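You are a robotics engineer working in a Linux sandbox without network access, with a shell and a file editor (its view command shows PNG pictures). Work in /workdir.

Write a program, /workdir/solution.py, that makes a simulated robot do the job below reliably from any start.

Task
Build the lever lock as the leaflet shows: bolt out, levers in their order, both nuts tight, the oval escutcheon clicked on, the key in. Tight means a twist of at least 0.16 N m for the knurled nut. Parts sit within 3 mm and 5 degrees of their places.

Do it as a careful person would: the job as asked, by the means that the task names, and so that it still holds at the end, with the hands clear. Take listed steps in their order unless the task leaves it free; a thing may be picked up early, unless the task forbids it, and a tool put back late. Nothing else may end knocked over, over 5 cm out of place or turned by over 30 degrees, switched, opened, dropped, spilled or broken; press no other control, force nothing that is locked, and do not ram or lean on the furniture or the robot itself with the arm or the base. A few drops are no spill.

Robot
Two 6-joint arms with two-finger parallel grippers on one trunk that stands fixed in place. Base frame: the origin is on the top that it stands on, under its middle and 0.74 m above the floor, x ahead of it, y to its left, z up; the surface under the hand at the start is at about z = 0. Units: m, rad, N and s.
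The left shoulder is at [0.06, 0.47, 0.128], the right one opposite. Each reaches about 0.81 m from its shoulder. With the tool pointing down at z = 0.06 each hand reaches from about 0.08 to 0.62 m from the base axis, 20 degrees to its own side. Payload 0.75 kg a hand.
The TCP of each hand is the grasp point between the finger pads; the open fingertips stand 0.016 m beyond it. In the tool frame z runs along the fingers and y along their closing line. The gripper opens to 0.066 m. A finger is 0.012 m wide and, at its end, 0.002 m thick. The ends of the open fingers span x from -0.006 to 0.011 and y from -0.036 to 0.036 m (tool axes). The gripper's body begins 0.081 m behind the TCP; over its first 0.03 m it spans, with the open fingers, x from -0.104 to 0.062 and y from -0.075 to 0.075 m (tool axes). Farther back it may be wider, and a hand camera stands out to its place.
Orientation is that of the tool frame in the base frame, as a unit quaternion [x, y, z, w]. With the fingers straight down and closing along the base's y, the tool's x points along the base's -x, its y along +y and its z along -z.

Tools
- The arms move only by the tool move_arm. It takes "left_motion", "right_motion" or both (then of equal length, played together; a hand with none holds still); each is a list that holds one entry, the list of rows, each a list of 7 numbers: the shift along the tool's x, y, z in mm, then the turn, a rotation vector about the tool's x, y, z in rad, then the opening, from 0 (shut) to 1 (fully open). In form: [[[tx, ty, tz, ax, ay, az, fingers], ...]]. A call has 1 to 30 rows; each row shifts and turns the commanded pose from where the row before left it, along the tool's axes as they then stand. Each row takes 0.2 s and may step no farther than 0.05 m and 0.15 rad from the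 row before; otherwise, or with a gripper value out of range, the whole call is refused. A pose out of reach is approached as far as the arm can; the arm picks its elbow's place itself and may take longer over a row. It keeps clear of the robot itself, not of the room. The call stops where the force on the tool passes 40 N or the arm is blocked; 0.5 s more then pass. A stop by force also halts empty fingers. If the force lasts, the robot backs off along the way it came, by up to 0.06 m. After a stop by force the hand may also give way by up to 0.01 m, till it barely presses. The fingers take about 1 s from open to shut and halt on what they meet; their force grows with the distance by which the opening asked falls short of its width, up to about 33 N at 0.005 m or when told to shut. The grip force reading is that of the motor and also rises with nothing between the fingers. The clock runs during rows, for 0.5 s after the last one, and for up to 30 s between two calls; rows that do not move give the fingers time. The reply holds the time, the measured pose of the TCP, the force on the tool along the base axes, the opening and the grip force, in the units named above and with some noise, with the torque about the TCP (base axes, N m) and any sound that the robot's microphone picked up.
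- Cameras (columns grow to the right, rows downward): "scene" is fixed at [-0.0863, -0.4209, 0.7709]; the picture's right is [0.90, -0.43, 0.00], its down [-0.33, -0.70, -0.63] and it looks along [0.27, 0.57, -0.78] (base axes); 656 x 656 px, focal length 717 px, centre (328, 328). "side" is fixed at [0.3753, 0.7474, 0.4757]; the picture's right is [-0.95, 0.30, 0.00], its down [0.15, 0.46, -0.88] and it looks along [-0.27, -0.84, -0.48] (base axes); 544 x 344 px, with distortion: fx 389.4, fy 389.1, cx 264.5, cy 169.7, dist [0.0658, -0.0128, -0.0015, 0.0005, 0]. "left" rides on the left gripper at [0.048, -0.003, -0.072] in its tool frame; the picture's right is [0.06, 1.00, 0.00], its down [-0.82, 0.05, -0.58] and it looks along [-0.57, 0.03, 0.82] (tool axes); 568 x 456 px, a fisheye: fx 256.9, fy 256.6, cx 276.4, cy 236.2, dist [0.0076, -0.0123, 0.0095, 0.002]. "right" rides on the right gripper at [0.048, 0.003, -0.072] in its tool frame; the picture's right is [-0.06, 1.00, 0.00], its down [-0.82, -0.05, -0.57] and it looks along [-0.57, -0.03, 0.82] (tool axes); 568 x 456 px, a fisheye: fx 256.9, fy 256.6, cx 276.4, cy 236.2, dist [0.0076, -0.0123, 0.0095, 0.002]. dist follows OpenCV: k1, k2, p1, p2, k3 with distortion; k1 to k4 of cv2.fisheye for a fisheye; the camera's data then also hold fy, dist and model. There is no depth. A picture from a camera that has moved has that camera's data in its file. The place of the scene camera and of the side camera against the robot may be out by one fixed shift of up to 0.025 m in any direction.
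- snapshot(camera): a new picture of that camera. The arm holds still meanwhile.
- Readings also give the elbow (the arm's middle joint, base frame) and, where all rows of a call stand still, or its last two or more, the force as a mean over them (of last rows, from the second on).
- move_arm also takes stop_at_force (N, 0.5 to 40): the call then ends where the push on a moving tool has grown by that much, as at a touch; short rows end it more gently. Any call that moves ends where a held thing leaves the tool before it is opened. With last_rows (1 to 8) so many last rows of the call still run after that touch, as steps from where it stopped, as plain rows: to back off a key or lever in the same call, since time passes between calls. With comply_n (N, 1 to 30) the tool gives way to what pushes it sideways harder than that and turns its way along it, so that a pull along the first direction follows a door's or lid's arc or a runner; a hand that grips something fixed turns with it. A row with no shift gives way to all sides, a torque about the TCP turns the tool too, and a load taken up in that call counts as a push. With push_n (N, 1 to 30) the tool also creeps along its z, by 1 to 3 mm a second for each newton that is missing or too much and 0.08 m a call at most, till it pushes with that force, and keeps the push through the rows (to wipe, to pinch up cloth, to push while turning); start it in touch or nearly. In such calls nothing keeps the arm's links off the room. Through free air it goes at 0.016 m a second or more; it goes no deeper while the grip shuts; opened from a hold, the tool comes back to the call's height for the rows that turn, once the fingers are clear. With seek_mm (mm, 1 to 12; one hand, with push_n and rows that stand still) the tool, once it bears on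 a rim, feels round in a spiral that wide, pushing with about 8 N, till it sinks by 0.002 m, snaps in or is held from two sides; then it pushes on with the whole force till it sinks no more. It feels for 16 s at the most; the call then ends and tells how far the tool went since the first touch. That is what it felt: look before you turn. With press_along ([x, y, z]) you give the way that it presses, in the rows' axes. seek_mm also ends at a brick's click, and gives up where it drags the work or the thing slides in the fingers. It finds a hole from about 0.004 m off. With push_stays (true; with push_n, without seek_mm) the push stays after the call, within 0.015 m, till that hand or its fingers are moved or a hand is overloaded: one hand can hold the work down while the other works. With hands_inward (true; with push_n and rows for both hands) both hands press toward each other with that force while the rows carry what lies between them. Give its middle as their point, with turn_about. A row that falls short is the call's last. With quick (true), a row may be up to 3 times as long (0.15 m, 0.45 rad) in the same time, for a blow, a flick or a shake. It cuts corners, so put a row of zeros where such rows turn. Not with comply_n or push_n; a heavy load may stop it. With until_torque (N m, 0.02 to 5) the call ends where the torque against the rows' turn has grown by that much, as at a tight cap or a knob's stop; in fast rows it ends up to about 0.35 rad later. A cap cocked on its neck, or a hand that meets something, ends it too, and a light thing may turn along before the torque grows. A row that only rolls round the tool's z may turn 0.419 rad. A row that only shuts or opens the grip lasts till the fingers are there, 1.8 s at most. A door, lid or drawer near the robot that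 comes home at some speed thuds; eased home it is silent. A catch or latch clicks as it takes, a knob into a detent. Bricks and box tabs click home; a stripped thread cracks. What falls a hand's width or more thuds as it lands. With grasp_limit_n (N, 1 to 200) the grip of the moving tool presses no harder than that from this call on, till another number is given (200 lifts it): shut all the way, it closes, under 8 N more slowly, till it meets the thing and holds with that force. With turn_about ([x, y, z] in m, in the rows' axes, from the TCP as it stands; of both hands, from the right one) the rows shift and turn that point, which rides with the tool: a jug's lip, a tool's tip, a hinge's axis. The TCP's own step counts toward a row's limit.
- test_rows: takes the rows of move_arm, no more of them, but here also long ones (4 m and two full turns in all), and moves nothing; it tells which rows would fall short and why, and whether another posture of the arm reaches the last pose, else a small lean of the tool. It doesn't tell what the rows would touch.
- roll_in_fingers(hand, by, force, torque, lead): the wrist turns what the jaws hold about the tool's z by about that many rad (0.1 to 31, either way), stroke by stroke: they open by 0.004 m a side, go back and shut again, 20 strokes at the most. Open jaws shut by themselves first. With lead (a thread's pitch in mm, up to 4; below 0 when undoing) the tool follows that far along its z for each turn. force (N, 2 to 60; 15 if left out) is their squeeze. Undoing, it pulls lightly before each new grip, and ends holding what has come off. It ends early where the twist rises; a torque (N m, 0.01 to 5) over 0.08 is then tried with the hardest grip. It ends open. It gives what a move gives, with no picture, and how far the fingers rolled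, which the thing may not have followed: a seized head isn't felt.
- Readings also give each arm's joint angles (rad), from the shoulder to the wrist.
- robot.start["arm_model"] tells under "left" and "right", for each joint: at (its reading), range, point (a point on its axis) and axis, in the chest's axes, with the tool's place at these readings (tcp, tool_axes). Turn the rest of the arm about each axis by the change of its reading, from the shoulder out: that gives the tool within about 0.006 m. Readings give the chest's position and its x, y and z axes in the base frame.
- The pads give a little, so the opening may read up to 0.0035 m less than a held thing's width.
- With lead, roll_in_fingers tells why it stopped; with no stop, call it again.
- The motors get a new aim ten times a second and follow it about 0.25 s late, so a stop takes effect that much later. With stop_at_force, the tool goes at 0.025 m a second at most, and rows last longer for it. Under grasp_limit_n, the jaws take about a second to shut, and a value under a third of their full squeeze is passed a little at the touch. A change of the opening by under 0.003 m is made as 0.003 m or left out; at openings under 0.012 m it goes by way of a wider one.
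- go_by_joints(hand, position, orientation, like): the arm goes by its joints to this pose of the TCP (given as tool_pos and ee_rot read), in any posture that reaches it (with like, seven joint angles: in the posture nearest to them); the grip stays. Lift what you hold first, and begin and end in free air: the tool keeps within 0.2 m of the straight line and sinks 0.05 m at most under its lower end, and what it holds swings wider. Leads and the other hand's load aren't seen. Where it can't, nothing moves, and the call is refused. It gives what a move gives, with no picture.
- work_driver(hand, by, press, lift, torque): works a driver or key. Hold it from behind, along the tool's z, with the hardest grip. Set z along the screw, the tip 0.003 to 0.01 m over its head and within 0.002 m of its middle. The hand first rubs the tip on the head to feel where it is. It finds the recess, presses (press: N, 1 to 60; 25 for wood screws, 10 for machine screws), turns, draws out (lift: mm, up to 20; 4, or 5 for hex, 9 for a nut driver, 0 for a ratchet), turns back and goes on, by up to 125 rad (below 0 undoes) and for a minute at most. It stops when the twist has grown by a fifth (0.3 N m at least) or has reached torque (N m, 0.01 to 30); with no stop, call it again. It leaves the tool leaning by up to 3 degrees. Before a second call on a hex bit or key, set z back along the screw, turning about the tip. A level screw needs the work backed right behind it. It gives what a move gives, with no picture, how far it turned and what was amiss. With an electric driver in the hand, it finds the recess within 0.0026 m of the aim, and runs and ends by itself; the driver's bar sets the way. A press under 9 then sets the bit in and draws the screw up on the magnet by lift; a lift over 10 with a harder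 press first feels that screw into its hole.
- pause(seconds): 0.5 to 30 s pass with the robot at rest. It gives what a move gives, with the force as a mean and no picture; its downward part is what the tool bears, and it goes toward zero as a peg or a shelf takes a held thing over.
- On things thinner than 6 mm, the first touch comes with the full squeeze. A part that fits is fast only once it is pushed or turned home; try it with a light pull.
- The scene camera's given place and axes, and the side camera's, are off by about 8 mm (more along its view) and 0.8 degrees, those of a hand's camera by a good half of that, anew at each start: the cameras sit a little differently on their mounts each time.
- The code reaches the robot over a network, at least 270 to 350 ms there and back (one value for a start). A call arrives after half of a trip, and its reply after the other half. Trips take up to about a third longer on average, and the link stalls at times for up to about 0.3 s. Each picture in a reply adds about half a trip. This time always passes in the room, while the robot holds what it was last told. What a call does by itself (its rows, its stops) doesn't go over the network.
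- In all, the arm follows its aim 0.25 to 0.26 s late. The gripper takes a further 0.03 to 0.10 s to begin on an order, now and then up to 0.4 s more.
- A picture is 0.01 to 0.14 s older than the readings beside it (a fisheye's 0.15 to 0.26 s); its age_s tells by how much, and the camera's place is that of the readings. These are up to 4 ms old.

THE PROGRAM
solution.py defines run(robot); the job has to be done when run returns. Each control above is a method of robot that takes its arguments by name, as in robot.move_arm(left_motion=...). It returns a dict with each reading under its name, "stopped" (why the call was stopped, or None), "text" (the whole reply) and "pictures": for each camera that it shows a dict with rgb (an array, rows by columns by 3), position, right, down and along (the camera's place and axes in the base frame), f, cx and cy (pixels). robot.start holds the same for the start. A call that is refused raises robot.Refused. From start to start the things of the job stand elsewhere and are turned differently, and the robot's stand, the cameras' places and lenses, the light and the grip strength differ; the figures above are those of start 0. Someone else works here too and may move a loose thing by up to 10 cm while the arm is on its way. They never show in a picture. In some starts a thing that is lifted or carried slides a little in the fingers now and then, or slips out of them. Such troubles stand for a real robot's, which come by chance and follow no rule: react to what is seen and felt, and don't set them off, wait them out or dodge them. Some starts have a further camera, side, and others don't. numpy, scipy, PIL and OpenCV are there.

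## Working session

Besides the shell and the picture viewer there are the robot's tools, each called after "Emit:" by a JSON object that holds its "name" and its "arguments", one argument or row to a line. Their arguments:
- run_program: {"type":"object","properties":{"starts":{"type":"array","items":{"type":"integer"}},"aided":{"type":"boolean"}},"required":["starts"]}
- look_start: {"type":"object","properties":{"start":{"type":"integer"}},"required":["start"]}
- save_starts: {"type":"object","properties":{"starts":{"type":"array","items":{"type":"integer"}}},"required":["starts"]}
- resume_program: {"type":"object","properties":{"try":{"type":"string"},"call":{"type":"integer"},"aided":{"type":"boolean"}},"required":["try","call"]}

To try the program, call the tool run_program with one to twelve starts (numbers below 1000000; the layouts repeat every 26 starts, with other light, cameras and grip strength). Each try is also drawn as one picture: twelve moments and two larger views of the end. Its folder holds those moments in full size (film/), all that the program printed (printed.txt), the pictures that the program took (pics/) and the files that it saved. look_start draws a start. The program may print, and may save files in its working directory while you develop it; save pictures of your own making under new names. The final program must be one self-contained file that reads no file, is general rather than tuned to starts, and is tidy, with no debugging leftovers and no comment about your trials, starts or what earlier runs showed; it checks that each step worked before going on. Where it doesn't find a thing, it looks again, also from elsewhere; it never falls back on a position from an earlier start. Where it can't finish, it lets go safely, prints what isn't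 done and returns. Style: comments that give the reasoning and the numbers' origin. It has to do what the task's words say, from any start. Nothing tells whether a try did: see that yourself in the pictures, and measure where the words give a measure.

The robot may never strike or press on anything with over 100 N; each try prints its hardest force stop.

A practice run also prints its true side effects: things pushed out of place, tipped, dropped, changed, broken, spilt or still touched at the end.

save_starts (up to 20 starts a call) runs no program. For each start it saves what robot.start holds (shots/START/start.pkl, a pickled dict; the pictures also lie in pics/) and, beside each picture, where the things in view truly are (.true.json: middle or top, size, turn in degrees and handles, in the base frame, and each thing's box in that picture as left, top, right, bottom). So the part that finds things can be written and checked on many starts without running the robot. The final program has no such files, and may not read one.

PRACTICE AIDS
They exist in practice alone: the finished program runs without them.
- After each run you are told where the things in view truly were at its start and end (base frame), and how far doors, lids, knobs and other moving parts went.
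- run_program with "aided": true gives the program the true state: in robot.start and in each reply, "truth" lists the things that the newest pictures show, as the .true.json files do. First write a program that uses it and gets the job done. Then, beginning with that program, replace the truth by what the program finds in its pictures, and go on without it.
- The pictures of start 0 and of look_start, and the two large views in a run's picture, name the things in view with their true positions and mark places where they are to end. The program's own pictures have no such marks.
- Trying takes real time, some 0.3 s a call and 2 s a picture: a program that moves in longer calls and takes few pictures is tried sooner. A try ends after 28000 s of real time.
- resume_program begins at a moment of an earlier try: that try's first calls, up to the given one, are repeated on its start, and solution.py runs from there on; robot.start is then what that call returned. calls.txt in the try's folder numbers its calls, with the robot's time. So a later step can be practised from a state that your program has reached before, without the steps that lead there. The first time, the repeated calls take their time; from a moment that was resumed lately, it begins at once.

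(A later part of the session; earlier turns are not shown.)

```bash
cd /workdir; wc -l src/*.py; cp -r src old/src_ctx_1510; cat src/a_geometry.py src/b_view.py
```

```text
   218 src/a_geometry.py
   217 src/b_view.py
    57 src/c_chain.py
    98 src/d_fingers.py
   205 src/e_parts.py
   206 src/f_arm.py
    68 src/g_relief.py
   208 src/h_search.py
   136 src/j_scene.py
   146 src/k_planning.py
   119 src/l_finding.py
   214 src/m_handling.py
   135 src/n_steps.py
   103 src/z_log.py
  2130 total
import copy
import itertools

import cv2
import numpy as np
from scipy.spatial.transform import Rotation

# --------------------------------------------------------------------------------------
# Poses: 4 x 4 matrices in millimetres; angles are given in degrees.
# --------------------------------------------------------------------------------------

X, Y, Z = np.eye(3)


def pose(place=(0, 0, 0), axes=None):
    T = np.eye(4)
    T[:3, 3] = place
    if axes is not None:
        T[:3, :3] = axes
    return T


def shift(x=0.0, y=0.0, z=0.0):
    return pose((x, y, z))


def turn(axis, degrees):
    return pose(axes=Rotation.from_rotvec(np.radians(degrees) * unit(axis)).as_matrix())


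def inverse(T):
    return pose(-T[:3, :3].T @ T[:3, 3], T[:3, :3].T)


def carry(T, points):
    return np.asarray(points, float) @ T[:3, :3].T + T[:3, 3]


def unit(v):
    v = np.asarray(v, float)
    return v / np.maximum(np.linalg.norm(v, axis=-1, keepdims=True), 1e-12)


def as_pose(step):
    """The pose for six numbers: a shift in mm and a rotation vector in degrees."""
    return pose(step[:3], Rotation.from_rotvec(np.radians(step[3:])).as_matrix())


def as_step(T):
    return np.r_[T[:3, 3], np.degrees(Rotation.from_matrix(T[:3, :3]).as_rotvec())]


def gap(A, B):
    """How far two poses are apart: (mm, degrees)."""
    step = as_step(inverse(A) @ B)
    return np.linalg.norm(step[:3]), np.linalg.norm(step[3:])


def yaw_of(T):
    return np.degrees(np.arctan2(T[1, 0] - T[0, 1], T[0, 0] + T[1, 1]))


def tilt_of(T):
    return np.degrees(np.arccos(np.clip(T[2, 2], -1, 1)))


def wrap(degrees):
    return (degrees + 180) % 360 - 180


def grid(xs, ys, zs):
    return np.stack(np.meshgrid(xs, ys, zs), -1).reshape(-1, 3)


def widen(mask, pixels):
    return cv2.dilate(mask, cv2.getStructuringElement(cv2.MORPH_ELLIPSE, (2 * pixels + 1,) * 2))


def doubt(sigmas, frame=np.eye(4)):
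    """The covariance of a pose whose errors (3 in mm, 3 in degrees) are independent in `frame`."""
    R, arm = frame[:3, :3], np.radians(np.cross(frame[:3, 3], frame[:3, :3].T).T)
    root = np.block([[R, arm], [np.zeros((3, 3)), R]]) * sigmas
    return root @ root.T


# --------------------------------------------------------------------------------------
# Shapes: every thing is a few prisms, seen by the cameras as sample points on their edges.
# --------------------------------------------------------------------------------------

def box(x0, x1, y0, y1):
    return np.array([(x0, y0), (x1, y0), (x1, y1), (x0, y1)], float)


def oval(x, y, rx, ry=None, corners=24):
    a = np.arange(corners) * 2 * np.pi / corners
    return np.c_[x + rx * np.cos(a), y + (ry or rx) * np.sin(a)]


def rounded_box(x0, x1, y0, y1, radius):
    centres = [(x1 - radius, y1 - radius), (x0 + radius, y1 - radius),
               (x0 + radius, y0 + radius), (x1 - radius, y0 + radius)]
    return np.vstack([oval(x, y, radius, corners=16)[np.arange(4 * i, 4 * i + 5) % 16]
                      for i, (x, y) in enumerate(centres)])


def cross2(a, b):
    return a[..., 0] * b[..., 1] - a[..., 1] * b[..., 0]


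class Prism:
    """An outline with holes, raised from z0 to z1 in `frame`. `rims` names the ends whose
    edges show ("t" top, "b" bottom, "s" the sides); they are sampled `sparse` times more thinly."""

    def __init__(self, outline, z0, z1, holes=(), frame=None, rims="tbs", sparse=1):
        self.rings = []
        for i, ring in enumerate([outline, *holes]):
            ring = np.asarray(ring, float)
            anticlockwise = cross2(ring, np.roll(ring, -1, 0)).sum() > 0
            self.rings.append(ring if anticlockwise == (i == 0) else ring[::-1])
        self.z0, self.z1, self.rims, self.sparse = z0, z1, rims, sparse
        self.frame = np.eye(4) if frame is None else frame
        self.starts = np.vstack(self.rings)
        self.sides = np.vstack([np.roll(ring, -1, 0) - ring for ring in self.rings])
        self.low, self.high = self.starts.min(0), self.starts.max(0)
        self.corners = carry(self.frame, [(*corner, z) for z in (z0, z1) for corner in self.rings[0]])

    def moved(self, T):
        return Prism(self.rings[0], self.z0, self.z1, self.rings[1:], T @ self.frame, self.rims, self.sparse)

    def skin(self):
        """Points at most 4 mm apart round both of its ends."""
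        round_ = np.vstack([a + side * np.linspace(0, 1, int(np.linalg.norm(side) / 4) + 1, False)[:, None]
                            for a, side in zip(self.starts, self.sides)])
        return carry(self.frame, np.vstack([np.c_[round_, np.full(len(round_), z)] for z in (self.z0, self.z1)]))

    def contains(self, points):
        """Even-odd test of plane points against the outline and its holes."""
        rel = points[:, None] - self.starts
        rise = self.sides[:, 1]
        spans = (rel[..., 1] >= 0) != (rel[..., 1] >= rise)
        return (spans & ((cross2(self.sides, rel) > 0) == (rise > 0))).sum(1) % 2 == 1

    def hides(self, points, eye):
        """Which lines of sight from `points` to `eye` run through this prism."""
        back = inverse(self.frame)
        points, eye = carry(back, points), carry(back, eye)
        way = eye - points
        way[np.abs(way) < 1e-9] = 1e-9
        t0 = (np.r_[self.low, self.z0] - points) / way
        t1 = (np.r_[self.high, self.z1] - points) / way
        enter = np.maximum(np.minimum(t0, t1).max(1), 0)
        leave = np.minimum(np.maximum(t0, t1).min(1), 1)
        hidden = enter < leave
        near = np.flatnonzero(hidden)
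        if len(near):
            a = (points[near] + way[near] * enter[near, None])[:, :2]
            d = (way[near] * (leave - enter)[near, None])[:, :2]
            rel = self.starts - a[:, None]
            det = cross2(d[:, None], self.sides)
            det[np.abs(det) < 1e-12] = 1e-12
            s, t = cross2(rel, self.sides) / det, cross2(rel, d[:, None]) / det
            crossed = ((s > 0) & (s < 1) & (t >= 0) & (t <= 1)).any(1)
            hidden[near] = crossed | self.contains(a + d / 2)
        return hidden

    def edges(self):
        """Its edges as (start, end, normal of one face, normal of the other, smooth)."""
        for ring in self.rings:
            way = unit(np.roll(ring, -1, 0) - ring)
            normals = np.c_[way[:, 1], -way[:, 0], np.zeros(len(ring))]
            for i, a in enumerate(ring):
                b = ring[(i + 1) % len(ring)]
                if "t" in self.rims:
                    yield np.r_[a, self.z1], np.r_[b, self.z1], Z, normals[i], False
                if "b" in self.rims:
                    yield np.r_[a, self.z0], np.r_[b, self.z0], -Z, normals[i], False
                if "s" in self.rims and self.z1 - self.z0 > 3.5:
                    smooth = normals[i] @ normals[i - 1] > 0.85
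                    yield np.r_[a, self.z0], np.r_[a, self.z1], normals[i - 1], normals[i], smooth


class Shape:
    """Prisms and painted lines (start, end, normal of their face), sampled `spacing` mm apart."""

    def __init__(self, prisms, lines=(), spacing=2.0, counts=None):
        self.prisms, self.spacing = prisms, spacing
        edges = [(carry(p.frame, a), carry(p.frame, b), p.frame[:3, :3] @ n, p.frame[:3, :3] @ m, smooth, p.sparse)
                 for p in prisms for a, b, n, m, smooth in p.edges()]
        edges += [(np.array(a, float), np.array(b, float), n, n, False, 1) for a, b, n in lines]
        a, b, n, m, smooth, sparse = (np.array(column) for column in zip(*edges))
        length = np.linalg.norm(b - a, axis=1) / sparse
        self.counts = np.maximum(np.round(length / spacing), 1).astype(int) if counts is None else counts
        self.edge = np.repeat(np.arange(len(a)), self.counts)
        part = np.concatenate([(np.arange(k) + 0.5) / k for k in self.counts])
        self.points = a[self.edge] + (b - a)[self.edge] * part[:, None]
        self.tangents = unit(b - a)[self.edge]
        self.normals = n[self.edge], m[self.edge]
        self.smooth, self.painted = smooth[self.edge], self.edge >= len(a) - len(lines)
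        self.weights = np.minimum(length / self.counts / spacing, 1)[self.edge]
        self.corners = np.vstack([prism.corners for prism in prisms] or [self.points])
        self.skin = np.vstack([self.points] + [prism.skin() for prism in prisms])
        self.middle = (self.corners.min(0) + self.corners.max(0)) / 2

    def hides(self, points, eye):
        hidden = np.zeros(len(points), bool)
        for prism in self.prisms:
            hidden |= prism.hides(points, eye)
        return hidden

    def seen_from(self, eye):
        """Which samples show from `eye`; a round side shows only where it is the outline."""
        sight = unit(eye - self.points)
        one, other = ((sight * n).sum(1) > 0 for n in self.normals)
        seen = np.where(self.smooth, one != other, one | other)
        lifted = self.points + 0.3 * sight + 0.1 * unit(self.normals[0] + self.normals[1])
        seen[seen] = ~self.hides(lifted[seen], eye)
        return seen


# --------------------------------------------------------------------------------------
# Pictures, and fitting a shape's edges to them
# --------------------------------------------------------------------------------------

class View:
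    """One picture with its lens and the camera's pose (right, down, along)."""

    def __init__(self, picture):
        self.rgb = picture["rgb"].astype(np.float32)
        axes = np.column_stack([picture["right"], picture["down"], picture["along"]])
        self.pose = pose(1000 * np.asarray(picture["position"]), Rotation.from_matrix(axes).as_matrix())
        self.focal = np.array([picture["f"], picture.get("fy", picture["f"])])
        self.centre = np.array([picture["cx"], picture["cy"]])
        self.fisheye = picture.get("model") == "fisheye"
        self.dist = np.asarray(picture.get("dist", np.zeros(5)), float)
        self.smoothed = cv2.GaussianBlur(self.rgb, (0, 0), 0.6)
        self.maps = {}
        self.free = np.ones(self.rgb.shape[:2], np.uint8)      # 0 where nothing can be seen
        if self.fisheye:
            self.free[:] = 0                                    # the lens fills a circle only
            cv2.circle(self.free, tuple(int(c) for c in self.centre), 272, 1, -1)
        self.free[:3] = self.free[-3:] = self.free[:, :3] = self.free[:, -3:] = 0

    @property
    def eye(self):
        return self.pose[:3, 3]

    def bend(self, angle):
        return angle * np.polyval(np.r_[self.dist[3::-1], 1], angle ** 2)

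    def project(self, points):
        P = (np.asarray(points, float) - self.eye) @ self.pose[:3, :3]
        if self.fisheye:
            r = np.maximum(np.hypot(P[..., 0], P[..., 1]), 1e-9)
            flat = P[..., :2] * (self.bend(np.minimum(np.arctan2(r, P[..., 2]), 1.6)) / r)[..., None]
        else:
            flat = P[..., :2] / np.maximum(P[..., 2:], 1e-3)
            r2 = np.minimum((flat ** 2).sum(-1, keepdims=True), 2)
            flat = flat * (1 + self.dist[0] * r2 + self.dist[1] * r2 ** 2)
        return flat * self.focal + self.centre

    def rays(self, pixels):
        flat = (np.asarray(pixels, float) - self.centre) / self.focal
        r = np.maximum(np.linalg.norm(flat, axis=-1, keepdims=True), 1e-9)
        if self.fisheye:
            table = np.linspace(0, 1.6, 400)
            angle = np.interp(r, self.bend(table), table)
        else:
            table = np.linspace(0, 1.4, 400)
            angle = np.arctan(np.interp(r, table * (1 + self.dist[0] * table ** 2 + self.dist[1] * table ** 4), table))
        return np.concatenate([flat / r * np.sin(angle), np.cos(angle)], -1) @ self.pose[:3, :3].T

    def on_level(self, pixels, z):
        rays = self.rays(pixels)
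        return self.eye + rays * (z - self.eye[2]) / np.minimum(rays[..., 2:], -1e-3)

    def sample(self, image, pixels, how=cv2.INTER_LINEAR):
        grid = np.asarray(pixels, np.float32)
        flat = grid.reshape(len(grid), -1, 2)
        return cv2.remap(image, flat, None, how).reshape(grid.shape[:-1] + image.shape[2:])

    def is_free(self, pixels):
        return self.sample(self.free, pixels, cv2.INTER_NEAREST) > 0

    def edge_maps(self, spread):
        """Edge strength (0 to 255) in eight directions, each widened by `spread` pixels."""
        if spread not in self.maps:
            level = self.smoothed.mean(2) + 40
            gx, gy = (cv2.Sobel(self.smoothed, cv2.CV_32F, i, 1 - i, scale=1 / 8) / level[..., None]
                      for i in (1, 0))
            xx, xy, yy = (gx * gx).mean(2), (gx * gy).mean(2), (gy * gy).mean(2)
            strength = np.sqrt(np.hypot(xx - yy, 2 * xy))
            strength = strength ** 2 / (strength ** 2 + 0.035 ** 2) * self.free
            angle = np.arctan2(2 * xy, xx - yy)
            maps = []
            for k in range(8):
                along = strength * np.maximum(np.cos(angle - k * np.pi / 4), 0) ** 2
                maps.append(cv2.GaussianBlur(widen(along.astype(np.float32), spread), (0, 0), 0.4 + spread / 2))
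            self.maps[spread] = (255 * np.array(maps) + 0.5).astype(np.uint8)
        return self.maps[spread]

    def outline(self, shape, T, others=()):
        """The shape's visible samples: their indices, pixels, normals in the picture and weights."""
        index = np.flatnonzero(shape.seen_from(carry(inverse(T), self.eye)))
        points = carry(T, shape.points[index])
        pixels = self.project(points)
        keep = self.is_free(pixels) if len(index) else np.zeros(0, bool)
        lifted = points + 0.5 * unit(self.eye - points)
        for other, place in others:
            back = inverse(place)
            keep[keep] = ~other.hides(carry(back, lifted[keep]), carry(back, self.eye))
        index, points, pixels = index[keep], points[keep], pixels[keep]
        tangents = shape.tangents[index] @ T[:3, :3].T
        along = unit(self.project(points + 0.2 * tangents) - pixels)
        broadside = np.linalg.norm(np.cross(tangents, unit(self.eye - points)), axis=1)
        return index, pixels, along[:, ::-1] * (1, -1), shape.weights[index] * broadside

    def matches(self, outline, slides, spread):
        """For each slide of an outline over the picture (one for all its samples, or one for
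        each), the weight of the samples that lie on edges."""
        _, pixels, normals, weights = outline
        maps, stride = self.edge_maps(spread), len(pixels) // 200 + 1
        way = np.round(np.arctan2(normals[::stride, 1], normals[::stride, 0]) * 8 / np.pi).astype(int) % 8
        at = np.round(pixels[::stride] + slides.reshape(len(slides), -1, 2)[:, ::stride]).astype(int)
        at = np.clip(at, 0, (maps.shape[2] - 1, maps.shape[1] - 1))
        return maps[way, at[..., 1], at[..., 0]] @ weights[::stride] * stride / 255

    def trace(self, pixels, normals, reach):
        """Looks `reach` pixels to both sides of each pixel for the likeliest edge. Gives its
        offset, its strength (0 to 1) and which way it turns brighter."""
        steps = np.arange(-reach - 1.5, reach + 1.6, 0.5)
        along = normals[:, ::-1] * (1, -1)
        line = pixels[:, None] + normals[:, None] * steps[:, None]
        profile = sum(self.sample(self.smoothed, line + k * along[:, None]) for k in (-1, 0, 1)) / 3
        slope = profile[:, 2:] - profile[:, :-2]
        steep = np.sqrt((slope ** 2).mean(2))
        strength = steep / (profile[:, 1:-1].mean(2) + 40)
        strength = strength ** 2 / (strength ** 2 + 0.03 ** 2) * self.is_free(line[:, 1:-1])
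        peak = (steep[:, 1:-1] >= steep[:, :-2]) & (steep[:, 1:-1] > steep[:, 2:])
        merit = peak * strength[:, 1:-1] * steep[:, 1:-1] ** 0.3 * np.exp(-(steps[2:-2] / (reach + 0.5)) ** 2)
        rows, best = np.arange(len(pixels)), merit.argmax(1) + 1
        left, mid, right = (steep[rows, best + k] for k in (-1, 0, 1))
        offset = steps[best + 1] + 0.25 * np.clip((right - left) / np.maximum(2 * mid - left - right, 1e-6), -1, 1)
        found = strength[rows, best] * (merit.max(1) > 0)
        return offset, found, slope[rows, best].mean(1) / np.maximum(mid, 1e-6)

    def evidence(self, shape, T, others):
        """How many pixels more of the shape's edges are found than chance, which finds 0.4 of
        them, would give. Edges that fall together in the picture count once."""
        index, pixels, normals, weights = self.outline(shape, T, others)
        if not len(index):
            return 0.0
        offset, found, _ = self.trace(pixels, normals, 1.5)
        lengths = weights * shape.spacing * self.focal[0] / np.linalg.norm(carry(T, shape.points[index]) - self.eye, axis=1)
        apart = pixels[:, None] - pixels
        near = np.exp(-((apart * normals).sum(2) / 2.5) ** 2 - (cross2(apart, normals) / 5) ** 2) * (normals @ normals.T) ** 8
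        crowd = near @ lengths / (5 * np.sqrt(np.pi))
        return (lengths / np.maximum(crowd, 1)) @ (found * np.exp(-(offset / 1.2) ** 2) - 0.4)


class Fit:
    """A fitted pose, its covariance, how much of the shape's visible edges was found there
    (0 to 1), and how many samples that rests on."""

    def __init__(self, T, cov, support=0.0, count=0.0):
        self.pose, self.cov, self.support, self.count = T, cov, support, count
        self.rating = support


def fit(shape, start, views, cov, reaches=(4, 3, 2, 1.5), prior=None, others=()):
    """Moves the shape till its edges lie on those in the pictures. `cov` tells how far, in the
    shape's own axes, the pose is expected to differ from `prior`. A seventh unknown takes up
    glare, which makes bright faces look a fraction of a pixel wider all round."""
    T, glare = start, 0.0
    prior = start if prior is None else prior
    pull = np.eye(7) / 0.4 ** 2
    pull[:6, :6] = np.linalg.inv(cov)
    for reach in reaches:
        traces = []
        for view in views:
            index, pixels, normals, weights = view.outline(shape, T, others)
            if len(index):
                offset, found, sign = view.trace(pixels, normals, reach)
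                aims = (pixels * normals).sum(1) + offset
                traces.append((view, shape.points[index], normals, aims, weights, found, sign))
        if not traces:
            return Fit(prior, cov)
        for _ in range(3):
            H, g = pull.copy(), -pull @ np.r_[as_step(inverse(prior) @ T), glare]
            support = count = 0.0
            for view, points, normals, aims, weights, found, sign in traces:
                at = (view.project(carry(T, points + 0.05 * np.eye(4, 3)[:, None])) * normals).sum(2)
                across = (at[:3] - at[3]).T / 0.05
                J = np.c_[across, np.radians(np.cross(points, across)), -sign]
                miss = aims - at[3] + glare * sign
                # Neighbouring samples err together, so each counts as if it were off by a pixel.
                w = weights * found / (1 + (miss / (0.3 * reach + 0.1)) ** 2) ** 2
                H += J.T @ (J * w[:, None])
                g += J.T @ (w * miss)
                support += (weights * found * np.exp(-(miss / 1.2) ** 2)).sum()
                count += weights.sum()
            step = np.linalg.solve(H, g)
            T, glare = T @ as_pose(step[:6]), glare + step[6]
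    return Fit(T, np.linalg.inv(H)[:6, :6], support / max(count, 1e-6), count)


def sweep(view, shape, poses, radius, spread=2, others=(), keep=4):
    """Slides the shape, at each of the poses, up to `radius` pixels over the picture. Gives the
    best (score, pose); a slide is taken as a swing of the pose about the camera."""
    steps = np.arange(-(radius // spread) * spread, radius + 1, spread)
    slides = grid(steps, steps, [0])[:, :2]
    results = []
    for T in poses:
        outline = _, pixels, _, weights = view.outline(shape, T, others)
        if len(pixels) < 8:
            continue
        scores = view.matches(outline, slides, spread) / weights.sum()
        middle = pixels.mean(0)
        a, b = view.rays(np.array([middle, middle + slides[scores.argmax()]]))
        swing = pose(axes=Rotation.from_rotvec(np.cross(a, b)).as_matrix())
        results.append((scores.max(), pose(view.eye) @ swing @ pose(-view.eye) @ T))
    return sorted(results, key=lambda result: -result[0])[:keep]


def slide(views, shape, T, radius):
    """Slides the shape level by up to `radius` mm, in all views at once; gives the best (score, pose)."""
    steps = np.linspace(-radius, radius, 13)
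    shifts, middle = grid(steps, steps, [0]), carry(T, shape.middle)
    scores, count = 0, 10
    for view in views:
        outline = view.outline(shape, T)
        if len(outline[0]):
            spread = int(np.clip(round(0.8 * radius / 6 * view.focal[0] / np.linalg.norm(view.eye - middle)), 1, 4))
            scores = scores + view.matches(outline, view.project(middle + shifts) - view.project(middle), spread)
            count += outline[3].sum()
    return np.max(scores) / count, pose(shifts[np.argmax(scores)]) @ T
```

```bash
cd /workdir; cat src/j_scene.py src/f_arm.py
```

```text
# --------------------------------------------------------------------------------------
# The scene: what is known of the table, and how the hand cameras keep it up to date
# --------------------------------------------------------------------------------------

# Hand poses in the base frame from which the case is looked for, and at which a hand waits.
STATIONS = {"left": [(260, 130, 200, 0), (300, 200, 230, -50), (230, 60, 250, 0)],
            "right": [(270, -180, 220, 90), (220, -130, 240, 70), (330, -130, 240, 110)]}
PARKS = {"left": (320, 430, 200), "right": (320, -430, 200)}

# The robot's own pole and shoulders, as round steps: place in the base frame, radius, height.
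STANDS = [((0, 0), 52, 45), ((0, 0), 33, 92), ((0, 0), 20, 900),
          *(((60, y), radius, height) for y in (470, -470) for radius, height in [(112, -4), (66, 70), (45, 170)])]


def downward(x, y, z, yaw=0, pitch=0):
    return shift(x, y, z) @ turn(Z, yaw) @ turn(Y, pitch) @ DOWN


class Scene:
    def __init__(self, robot):
        self.robot = robot
        self.arms = self.left, self.right = Arm(robot, "left"), Arm(robot, "right")
        self.parts = kit()
        self.fixtures = Shape(fixture_prisms())
        self.world = Shape(fixture_prisms() + board_prisms())
        self.leaflet = None         # its foot's middle and direction
        self.parked = set()

    def loose(self, but=None):
        return [(part.shape, part.pose) for part in self.parts if part.pose is not None and part is not but]

    def things(self, but=None):
        """All that may hide a part."""
        return [(self.fixtures, np.eye(4))] + self.loose(but)

    def ground(self):
        """The heights of the table, of the robot's pole and shoulders, and of the leaflet."""
        ground = np.full(Relief.CELLS.shape[:2], TABLE, np.float32)
        base = np.average([arm.state[:2] for arm in self.arms], 0, [1 / np.diag(arm.cov)[:2] ** 2 for arm in self.arms])
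        for place, radius, height in STANDS:
            cv2.circle(ground, tuple(int(c) for c in base + place - Relief.CORNER), radius, height, -1)
        if self.leaflet is not None:
            x, y, yaw = self.leaflet
            behind, along = ((Relief.CELLS - (x, y)) @ turn(Z, yaw)[:2, :2]).transpose(2, 0, 1)
            height = np.minimum((behind + 2) / LEAFLET[0], 1) * LEAFLET[2] * (np.abs(along) < LEAFLET[1] / 2 + 8)
            ground = np.maximum(ground, TABLE + height)
        return ground.astype(np.float32)

    def relief(self, but=None):
        return Relief(self.ground(), [(self.world, np.eye(4))] + self.loose(but))

    def park(self, arm):
        if arm not in self.parked:
            target = pose(arm.state[:3]) @ downward(*PARKS[arm.hand])
            if arm.mount is None:   # it starts high above everything
                arm.reach(target)
            else:
                self.move(arm, target)
            self.parked.add(arm)

    def use(self, arm):
        """Only one hand at a time is over the board."""
        self.park(self.right if arm is self.left else self.left)
        self.parked.discard(arm)

    def move(self, arm, target):
        self.carry_along(arm)
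        load = carry(inverse(arm.hold), arm.held.shape.points[::3]) if arm.held else ()
        path = route(arm, target, self.relief(arm.held), load)
        if path is None:
            raise NoWay("no clear way for the %s hand" % arm.hand)
        if not arm.follow(path):
            raise Trouble("the %s hand was stopped on its way" % arm.hand)

    def travel(self, arm, target):
        self.use(arm)
        self.move(arm, target)

    def find_case(self, arm):
        """First bearings for an arm: its fingers tell how its camera sits, the case where it is."""
        self.use(arm)
        best = 0
        for station in STATIONS[arm.hand]:
            arm.reach(pose(arm.state[:3]) @ downward(*station))
            view = arm.snapshot()
            fingers = find_fingers(view, arm.chain.forward(arm.q), arm.opening)
            if fingers.support > best:
                best, arm.mount = fingers.support, inverse(fingers.pose) @ view.pose
            if best < 0.85 and station != STATIONS[arm.hand][-1]:
                continue
            # The case is the one large blue-green thing on the table.
            spots = grid(np.arange(50, 480, 4), np.arange(-250, 400, 4), [24]).reshape(-1, 108, 3) + arm.state[:3]
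            pixels = arm.place(view).project(spots)
            red, green, _ = view.sample(view.smoothed, pixels).transpose(2, 0, 1)
            teal = np.clip((green - red) / (green + red + 20), -0.1, 0.2) * view.is_free(pixels)
            teal = cv2.blur(teal, (23, 29)) - cv2.blur(teal, (41, 47))
            arm.state[:2] -= spots.reshape(-1, 3)[teal.argmax(), :2]
            view.pose = arm.tool @ arm.mount
            case = Shape(case_prisms())
            guesses = sweep(view, case, [shift(z=z) @ turn(Z, a) for z in (-15, 0, 15) for a in range(-8, 9, 2)], 36, 3)
            cov = arm.doubts()[1]
            found = max((fit(self.world, T @ shift(*nudge), [view], cov, (8, 6, 4, 3, 2, 1.5), np.eye(4))
                         for _, T in guesses for nudge in ((0, 0), (3, 3), (-3, -3))), key=lambda f: f.support)
            if found.support > 0.55:
                arm.learn(view, found)
                return view
        raise Trouble("the case was not found")

    def look(self, arm):
        """A picture from where the hand is; the case and the board in it tell where that is."""
        view = arm.place(arm.snapshot())
        self.carry_along(arm)
        found = fit(self.world, np.eye(4), [view], arm.doubts()[1], (6, 4, 3, 2, 1.5), others=self.loose())
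        if found.support > 0.4:
            arm.learn(view, found)
            self.carry_along(arm)
        return view

    def carry_along(self, arm):
        if arm.held:
            arm.held.pose = arm.tool @ inverse(arm.hold)

    def track(self, part, views, guess, sigmas, radius=12):
        """Fits a part near where it is expected; `sigmas` tell how near, in the world's axes."""
        others, middle = self.things(part), pose(part.shape.middle)
        cov = doubt(sigmas, middle @ pose(axes=guess[:3, :3].T))
        turns = [guess @ middle @ turn(guess[2, :3], a * sigmas[5]) @ inverse(middle) for a in (-1, 0, 1)]
        starts = [guess] + [T for _, T in sweep(views[-1], part.shape, turns, radius, others=others, keep=2)]
        return max((fit(part.shape, T, views, cov, prior=guess, others=others) for T in starts), key=lambda f: f.support)

    def fix(self, part):
        """Makes a seated part one of the fixed things by which the hands take their bearings."""
        prisms = [prism.moved(part.seat) for prism in part.shape.prisms]
        self.fixtures, self.world = Shape(self.fixtures.prisms + prisms), Shape(self.world.prisms + prisms)
        part.pose = None

# --------------------------------------------------------------------------------------
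# An arm: where its tool truly is, and how to get it somewhere in spite of friction
# --------------------------------------------------------------------------------------

# Friction holds a joint until its command is this far ahead (rad); measured by reversing it.
BAND = np.array([6, 9, 7, 2.5, 2, 6]) / 1000
STIFFNESS = np.array([200, 280, 175, 80, 80, 80])       # N m per rad, from pushes on the cap
LEVERAGE = np.array([400, 400, 350, 200, 200, 60])      # mm that the work moves per rad, roughly
WANDER = 0.003                      # the part of a reading's error that changes with posture (rad)


class Trouble(Exception):
    """A step did not go as it should."""


class NoWay(Trouble):
    """The hand cannot get there from where it is."""


class Arm:
    """The true joint angles are taken as the readings plus a fixed and a wandering error. A
    Kalman filter learns both, and where the base stands, from every picture of the board."""

    def __init__(self, robot, hand):
        self.robot, self.hand = robot, hand
        self.chain = Chain(robot.start, hand)
        self.mount = None           # the camera's pose in the tool frame
        self.state = np.r_[0, 0, TABLE, np.zeros(12)]
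        self.cov = np.diag(np.r_[30, 30, 3, [0.03] * 6, [WANDER] * 6] ** 2)
        self.band, self.slack = BAND.copy(), np.zeros(6)
        self.fingers = WIDEST       # the opening asked for
        self.held = self.hold = self.width = None       # a part, the tool's pose in its frame, its width
        self.anchor = None          # that pose as it was first seen, or last seen to change
        self.heard = ""
        self.read(robot.start)
        self.q_seen = self.q

    def read(self, reply):
        # The tool's position is given more finely than the angles are, so it refines them.
        q = np.array(reply[self.hand + "_joint angles"])[MOVING]
        T, J = self.chain.jacobian(q)
        self.q = q + np.linalg.pinv(J[:3]) @ (1000 * np.array(reply[self.hand + "_tool_pos"]) - T[:3, 3])
        self.opening = 1000 * reply[self.hand + "_opening"]
        self.heard += str(reply.get("heard") or "")
        return reply

    def fading(self, q):
        """How much of the wandering error that was seen last still holds at q."""
        apart = (q - self.q_seen) ** 2
        return np.exp(-np.sqrt(apart + 0.2 * apart[:5].sum()) / 0.5)

    def error(self, q):
        return self.state[3:9] + self.fading(q) * self.state[9:]

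    def tool_at(self, q):
        return pose(self.state[:3]) @ self.chain.forward(q + self.error(q))

    @property
    def tool(self):
        return self.tool_at(self.q)

    def solve(self, target, near=None, room=1, opening=None):
        """The readings at which the tool is truly at the target, or None. Only the posture with
        the elbow up and the wrist bent down is used. Plans keep well away from limits and
        straight joints, so that corrections, which ask for less `room`, are always possible."""
        chain = self.chain
        target = pose(-self.state[:3]) @ target
        if near is None:
            near = np.array([chain.zero[0], 0.2, 1.4, 0, 1.5, 0])
            T, points, axes = chain.spread(near)
            now, then = T[:3, 3] - points[0], (target @ shift(z=-200))[:3, 3] - points[0]
            near[0] += axes[0, 2] * np.arctan2(cross2(now, then), now[:2] @ then[:2])
            T, _, axes = chain.spread(near)
            near[5] = axes[5] @ T[:3, 2] * np.radians(yaw_of(inverse(T) @ target))
        q = chain.solve(target, near)
        if q is None:
            return None
        q = q - self.error(q - self.error(q))
        q[5] = np.radians(wrap(np.degrees(q[5])))
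        spare = np.minimum(q - chain.limits[:, 0], chain.limits[:, 1] - q).min()
        spares = spare / 0.06, q[2] / 0.4, q[4] / 0.15, (2.3 - abs(q[3])) / 0.4, self.clearance(q, opening) / 8
        return q if min(spares) > room else None

    def clearance(self, q, opening=None):
        """How many mm the hand is from its own shoulder, as the robot reckons it."""
        fingers = both_fingers(FINGER, opening or self.fingers or self.opening)
        points = carry(self.chain.forward(q), np.vstack([*fingers, GUARDED]))
        out = np.linalg.norm(points[:, :2] - self.chain.points[0, :2], axis=1)
        return min(np.maximum(out - radius, points[:, 2] - height).min() for radius, height in SHOULDER)

    def line(self, target, start=None, step=8):
        """Joint angles along the straight line from `start` to the target, or None."""
        path = [self.q if start is None else start]
        here = self.tool_at(path[0])
        way = as_step(inverse(here) @ target)
        count = int(np.linalg.norm(way) / step) + 1
        for i in range(count):
            path.append(self.solve(here @ as_pose(way * (i + 1) / count), path[-1], 0.1))
            if path[-1] is None or np.abs(path[-1] - path[-2]).max() > 0.6:
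                return None
        return path[1:]

    def play(self, commands, **options):
        """Sends the arm through the joint commands, of which the first is the present one.
        Gives whether they ran to their end."""
        poses = [self.chain.forward(command) for command in commands]
        steps = [as_step(inverse(a) @ b) for a, b in zip(poses, poses[1:])]
        rows = [np.r_[step[:3], np.radians(step[3:]), self.fingers / WIDEST].tolist() for step in steps]
        for i in range(0, len(rows), 30):
            reply = self.read(self.robot.move_arm(**{self.hand + "_motion": [rows[i:i + 30]]}, **options))
            if reply["stopped"] or "out of reach" in reply["text"]:
                return False
        return True

    def follow(self, path, stride=30, touching=False, **options):
        """Moves along a path of joint angles, eased at both ends, `stride` mm a row at most.
        Each moving joint's command runs ahead by its friction band and falls back at the end,
        so that the joint does not creep on. Gives whether the move ran to its end."""
        path = np.array([self.q, *path])
        moving = np.ptp(path, axis=0) * LEVERAGE > 0.12
        path[:, ~moving] = self.q[~moving]
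        steps = np.array([gap(*map(self.chain.forward, pair)) for pair in zip(path, path[1:])])
        # A row may turn by 8.6 degrees, which is worth 50 mm of shift.
        covered = np.r_[0, np.cumsum(np.maximum(steps[:, 0], 5.8 * steps[:, 1]) + 1e-6)]
        count = int(1.5 * covered[-1] / stride) + 2
        part = np.linspace(0, 1, count + 1)
        rows = np.column_stack([np.interp(covered[-1] * part ** 2 * (3 - 2 * part), covered, q) for q in path.T])
        ways = np.sign(np.diff(rows, axis=0))
        ahead = rows + self.band * np.vstack([ways[0], ways])
        done = self.play([self.q + self.slack, *ahead, ahead[-1], path[-1]], **options)
        miss = path[-1] - self.q
        if not done:
            self.slack = np.zeros(6)
        elif touching:
            self.slack = miss
        else:                       # a long move's miss is mostly the command's drift, a short one's friction
            friction = np.interp(covered[-1], (3, 30), (0.65, 0.25))
            self.slack = np.clip(np.where(moving, friction, 1) * miss, -self.band, self.band)
            self.band = np.clip(self.band + 0.1 * np.clip(miss * ways[-1], -0.003, 0.003), 0.4 * BAND, 2 * BAND)
        return done

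    def reach(self, target, within=np.inf, **options):
        """Goes straight to the target, and corrects till the readings are `within` mm of it; height
        and turn count half. It stops trying when something is in the way. Gives what is left."""
        miss = np.inf
        for _ in range(4):
            path = self.line(target)
            if path is None:
                raise Trouble("out of the %s arm's reach" % self.hand)
            if not self.follow(path, **options):
                raise Trouble("the %s hand was stopped" % self.hand)
            tool, before = self.tool, miss
            miss = np.linalg.norm([*(tool - target)[:3, 3] * (1, 1, 0.5), 0.5 * gap(tool, target)[1]])
            if miss < within or miss > max(0.8 * before, 2.5):
                break
        return miss

    def push(self, newtons):
        """How far the joints' commands have to be ahead for the tool to push straight down. As the
        joints are not equally soft, a command straight below it would also shove it sideways."""
        return -self.chain.jacobian(self.q)[1][2] * newtons / 1000 / STIFFNESS

    def press(self, newtons):
        start, command = self.q + self.slack, self.q + self.push(newtons)
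        done = self.play([*np.linspace(start, command, 5), command, command, command])
        self.slack = (command - self.q) * done

    def grip(self, opening):
        self.fingers = float(np.clip(opening, 0, WIDEST))
        self.play([self.q + self.slack] * 4)

    @property
    def holds(self):
        """Whether the part is still between the pads, which give by up to 3.5 mm."""
        return self.held is not None and abs(self.opening + 1 - self.width) < 5

    def snapshot(self):
        return View(self.robot.snapshot(camera=self.hand)["pictures"][self.hand])

    def place(self, view):
        """Gives a picture just taken its camera's pose in the world."""
        view.pose = self.tool @ self.mount
        blank_fingers(view, self.tool, self.opening)
        return view

    def doubts(self):
        """Brings the filter to the present posture. Gives how the world seems to move with each
        of the filter's unknowns, and the covariance of that seeming pose."""
        fade = np.r_[np.ones(9), self.fading(self.q)]
        self.state, self.q_seen = fade * self.state, self.q
        self.cov = np.outer(fade, fade) * self.cov + np.diag(WANDER ** 2 * (1 - fade ** 2))
        _, points, axes = self.chain.spread(self.q + self.error(self.q))
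        twists = np.vstack([np.cross(points + self.state[:3], axes).T, np.degrees(axes.T)])
        H = -np.c_[np.eye(6, 3), twists, twists]
        return H, H @ self.cov @ H.T + doubt((0.1, 0.1, 0.1, 0.05, 0.05, 0.05), self.tool)

    def learn(self, view, world):
        """Takes in a fit of the world's fixed things to a picture just taken."""
        H, cov = self.doubts()
        gain = self.cov @ H.T @ np.linalg.inv(cov)
        self.cov = self.cov - gain @ (cov - world.cov) @ gain.T
        camera = inverse(world.pose) @ view.pose
        for _ in range(2):          # twice, as large first errors are not linear
            self.state = self.state + gain @ as_step(self.tool @ self.mount @ inverse(camera))
        view.pose = self.tool @ self.mount
```

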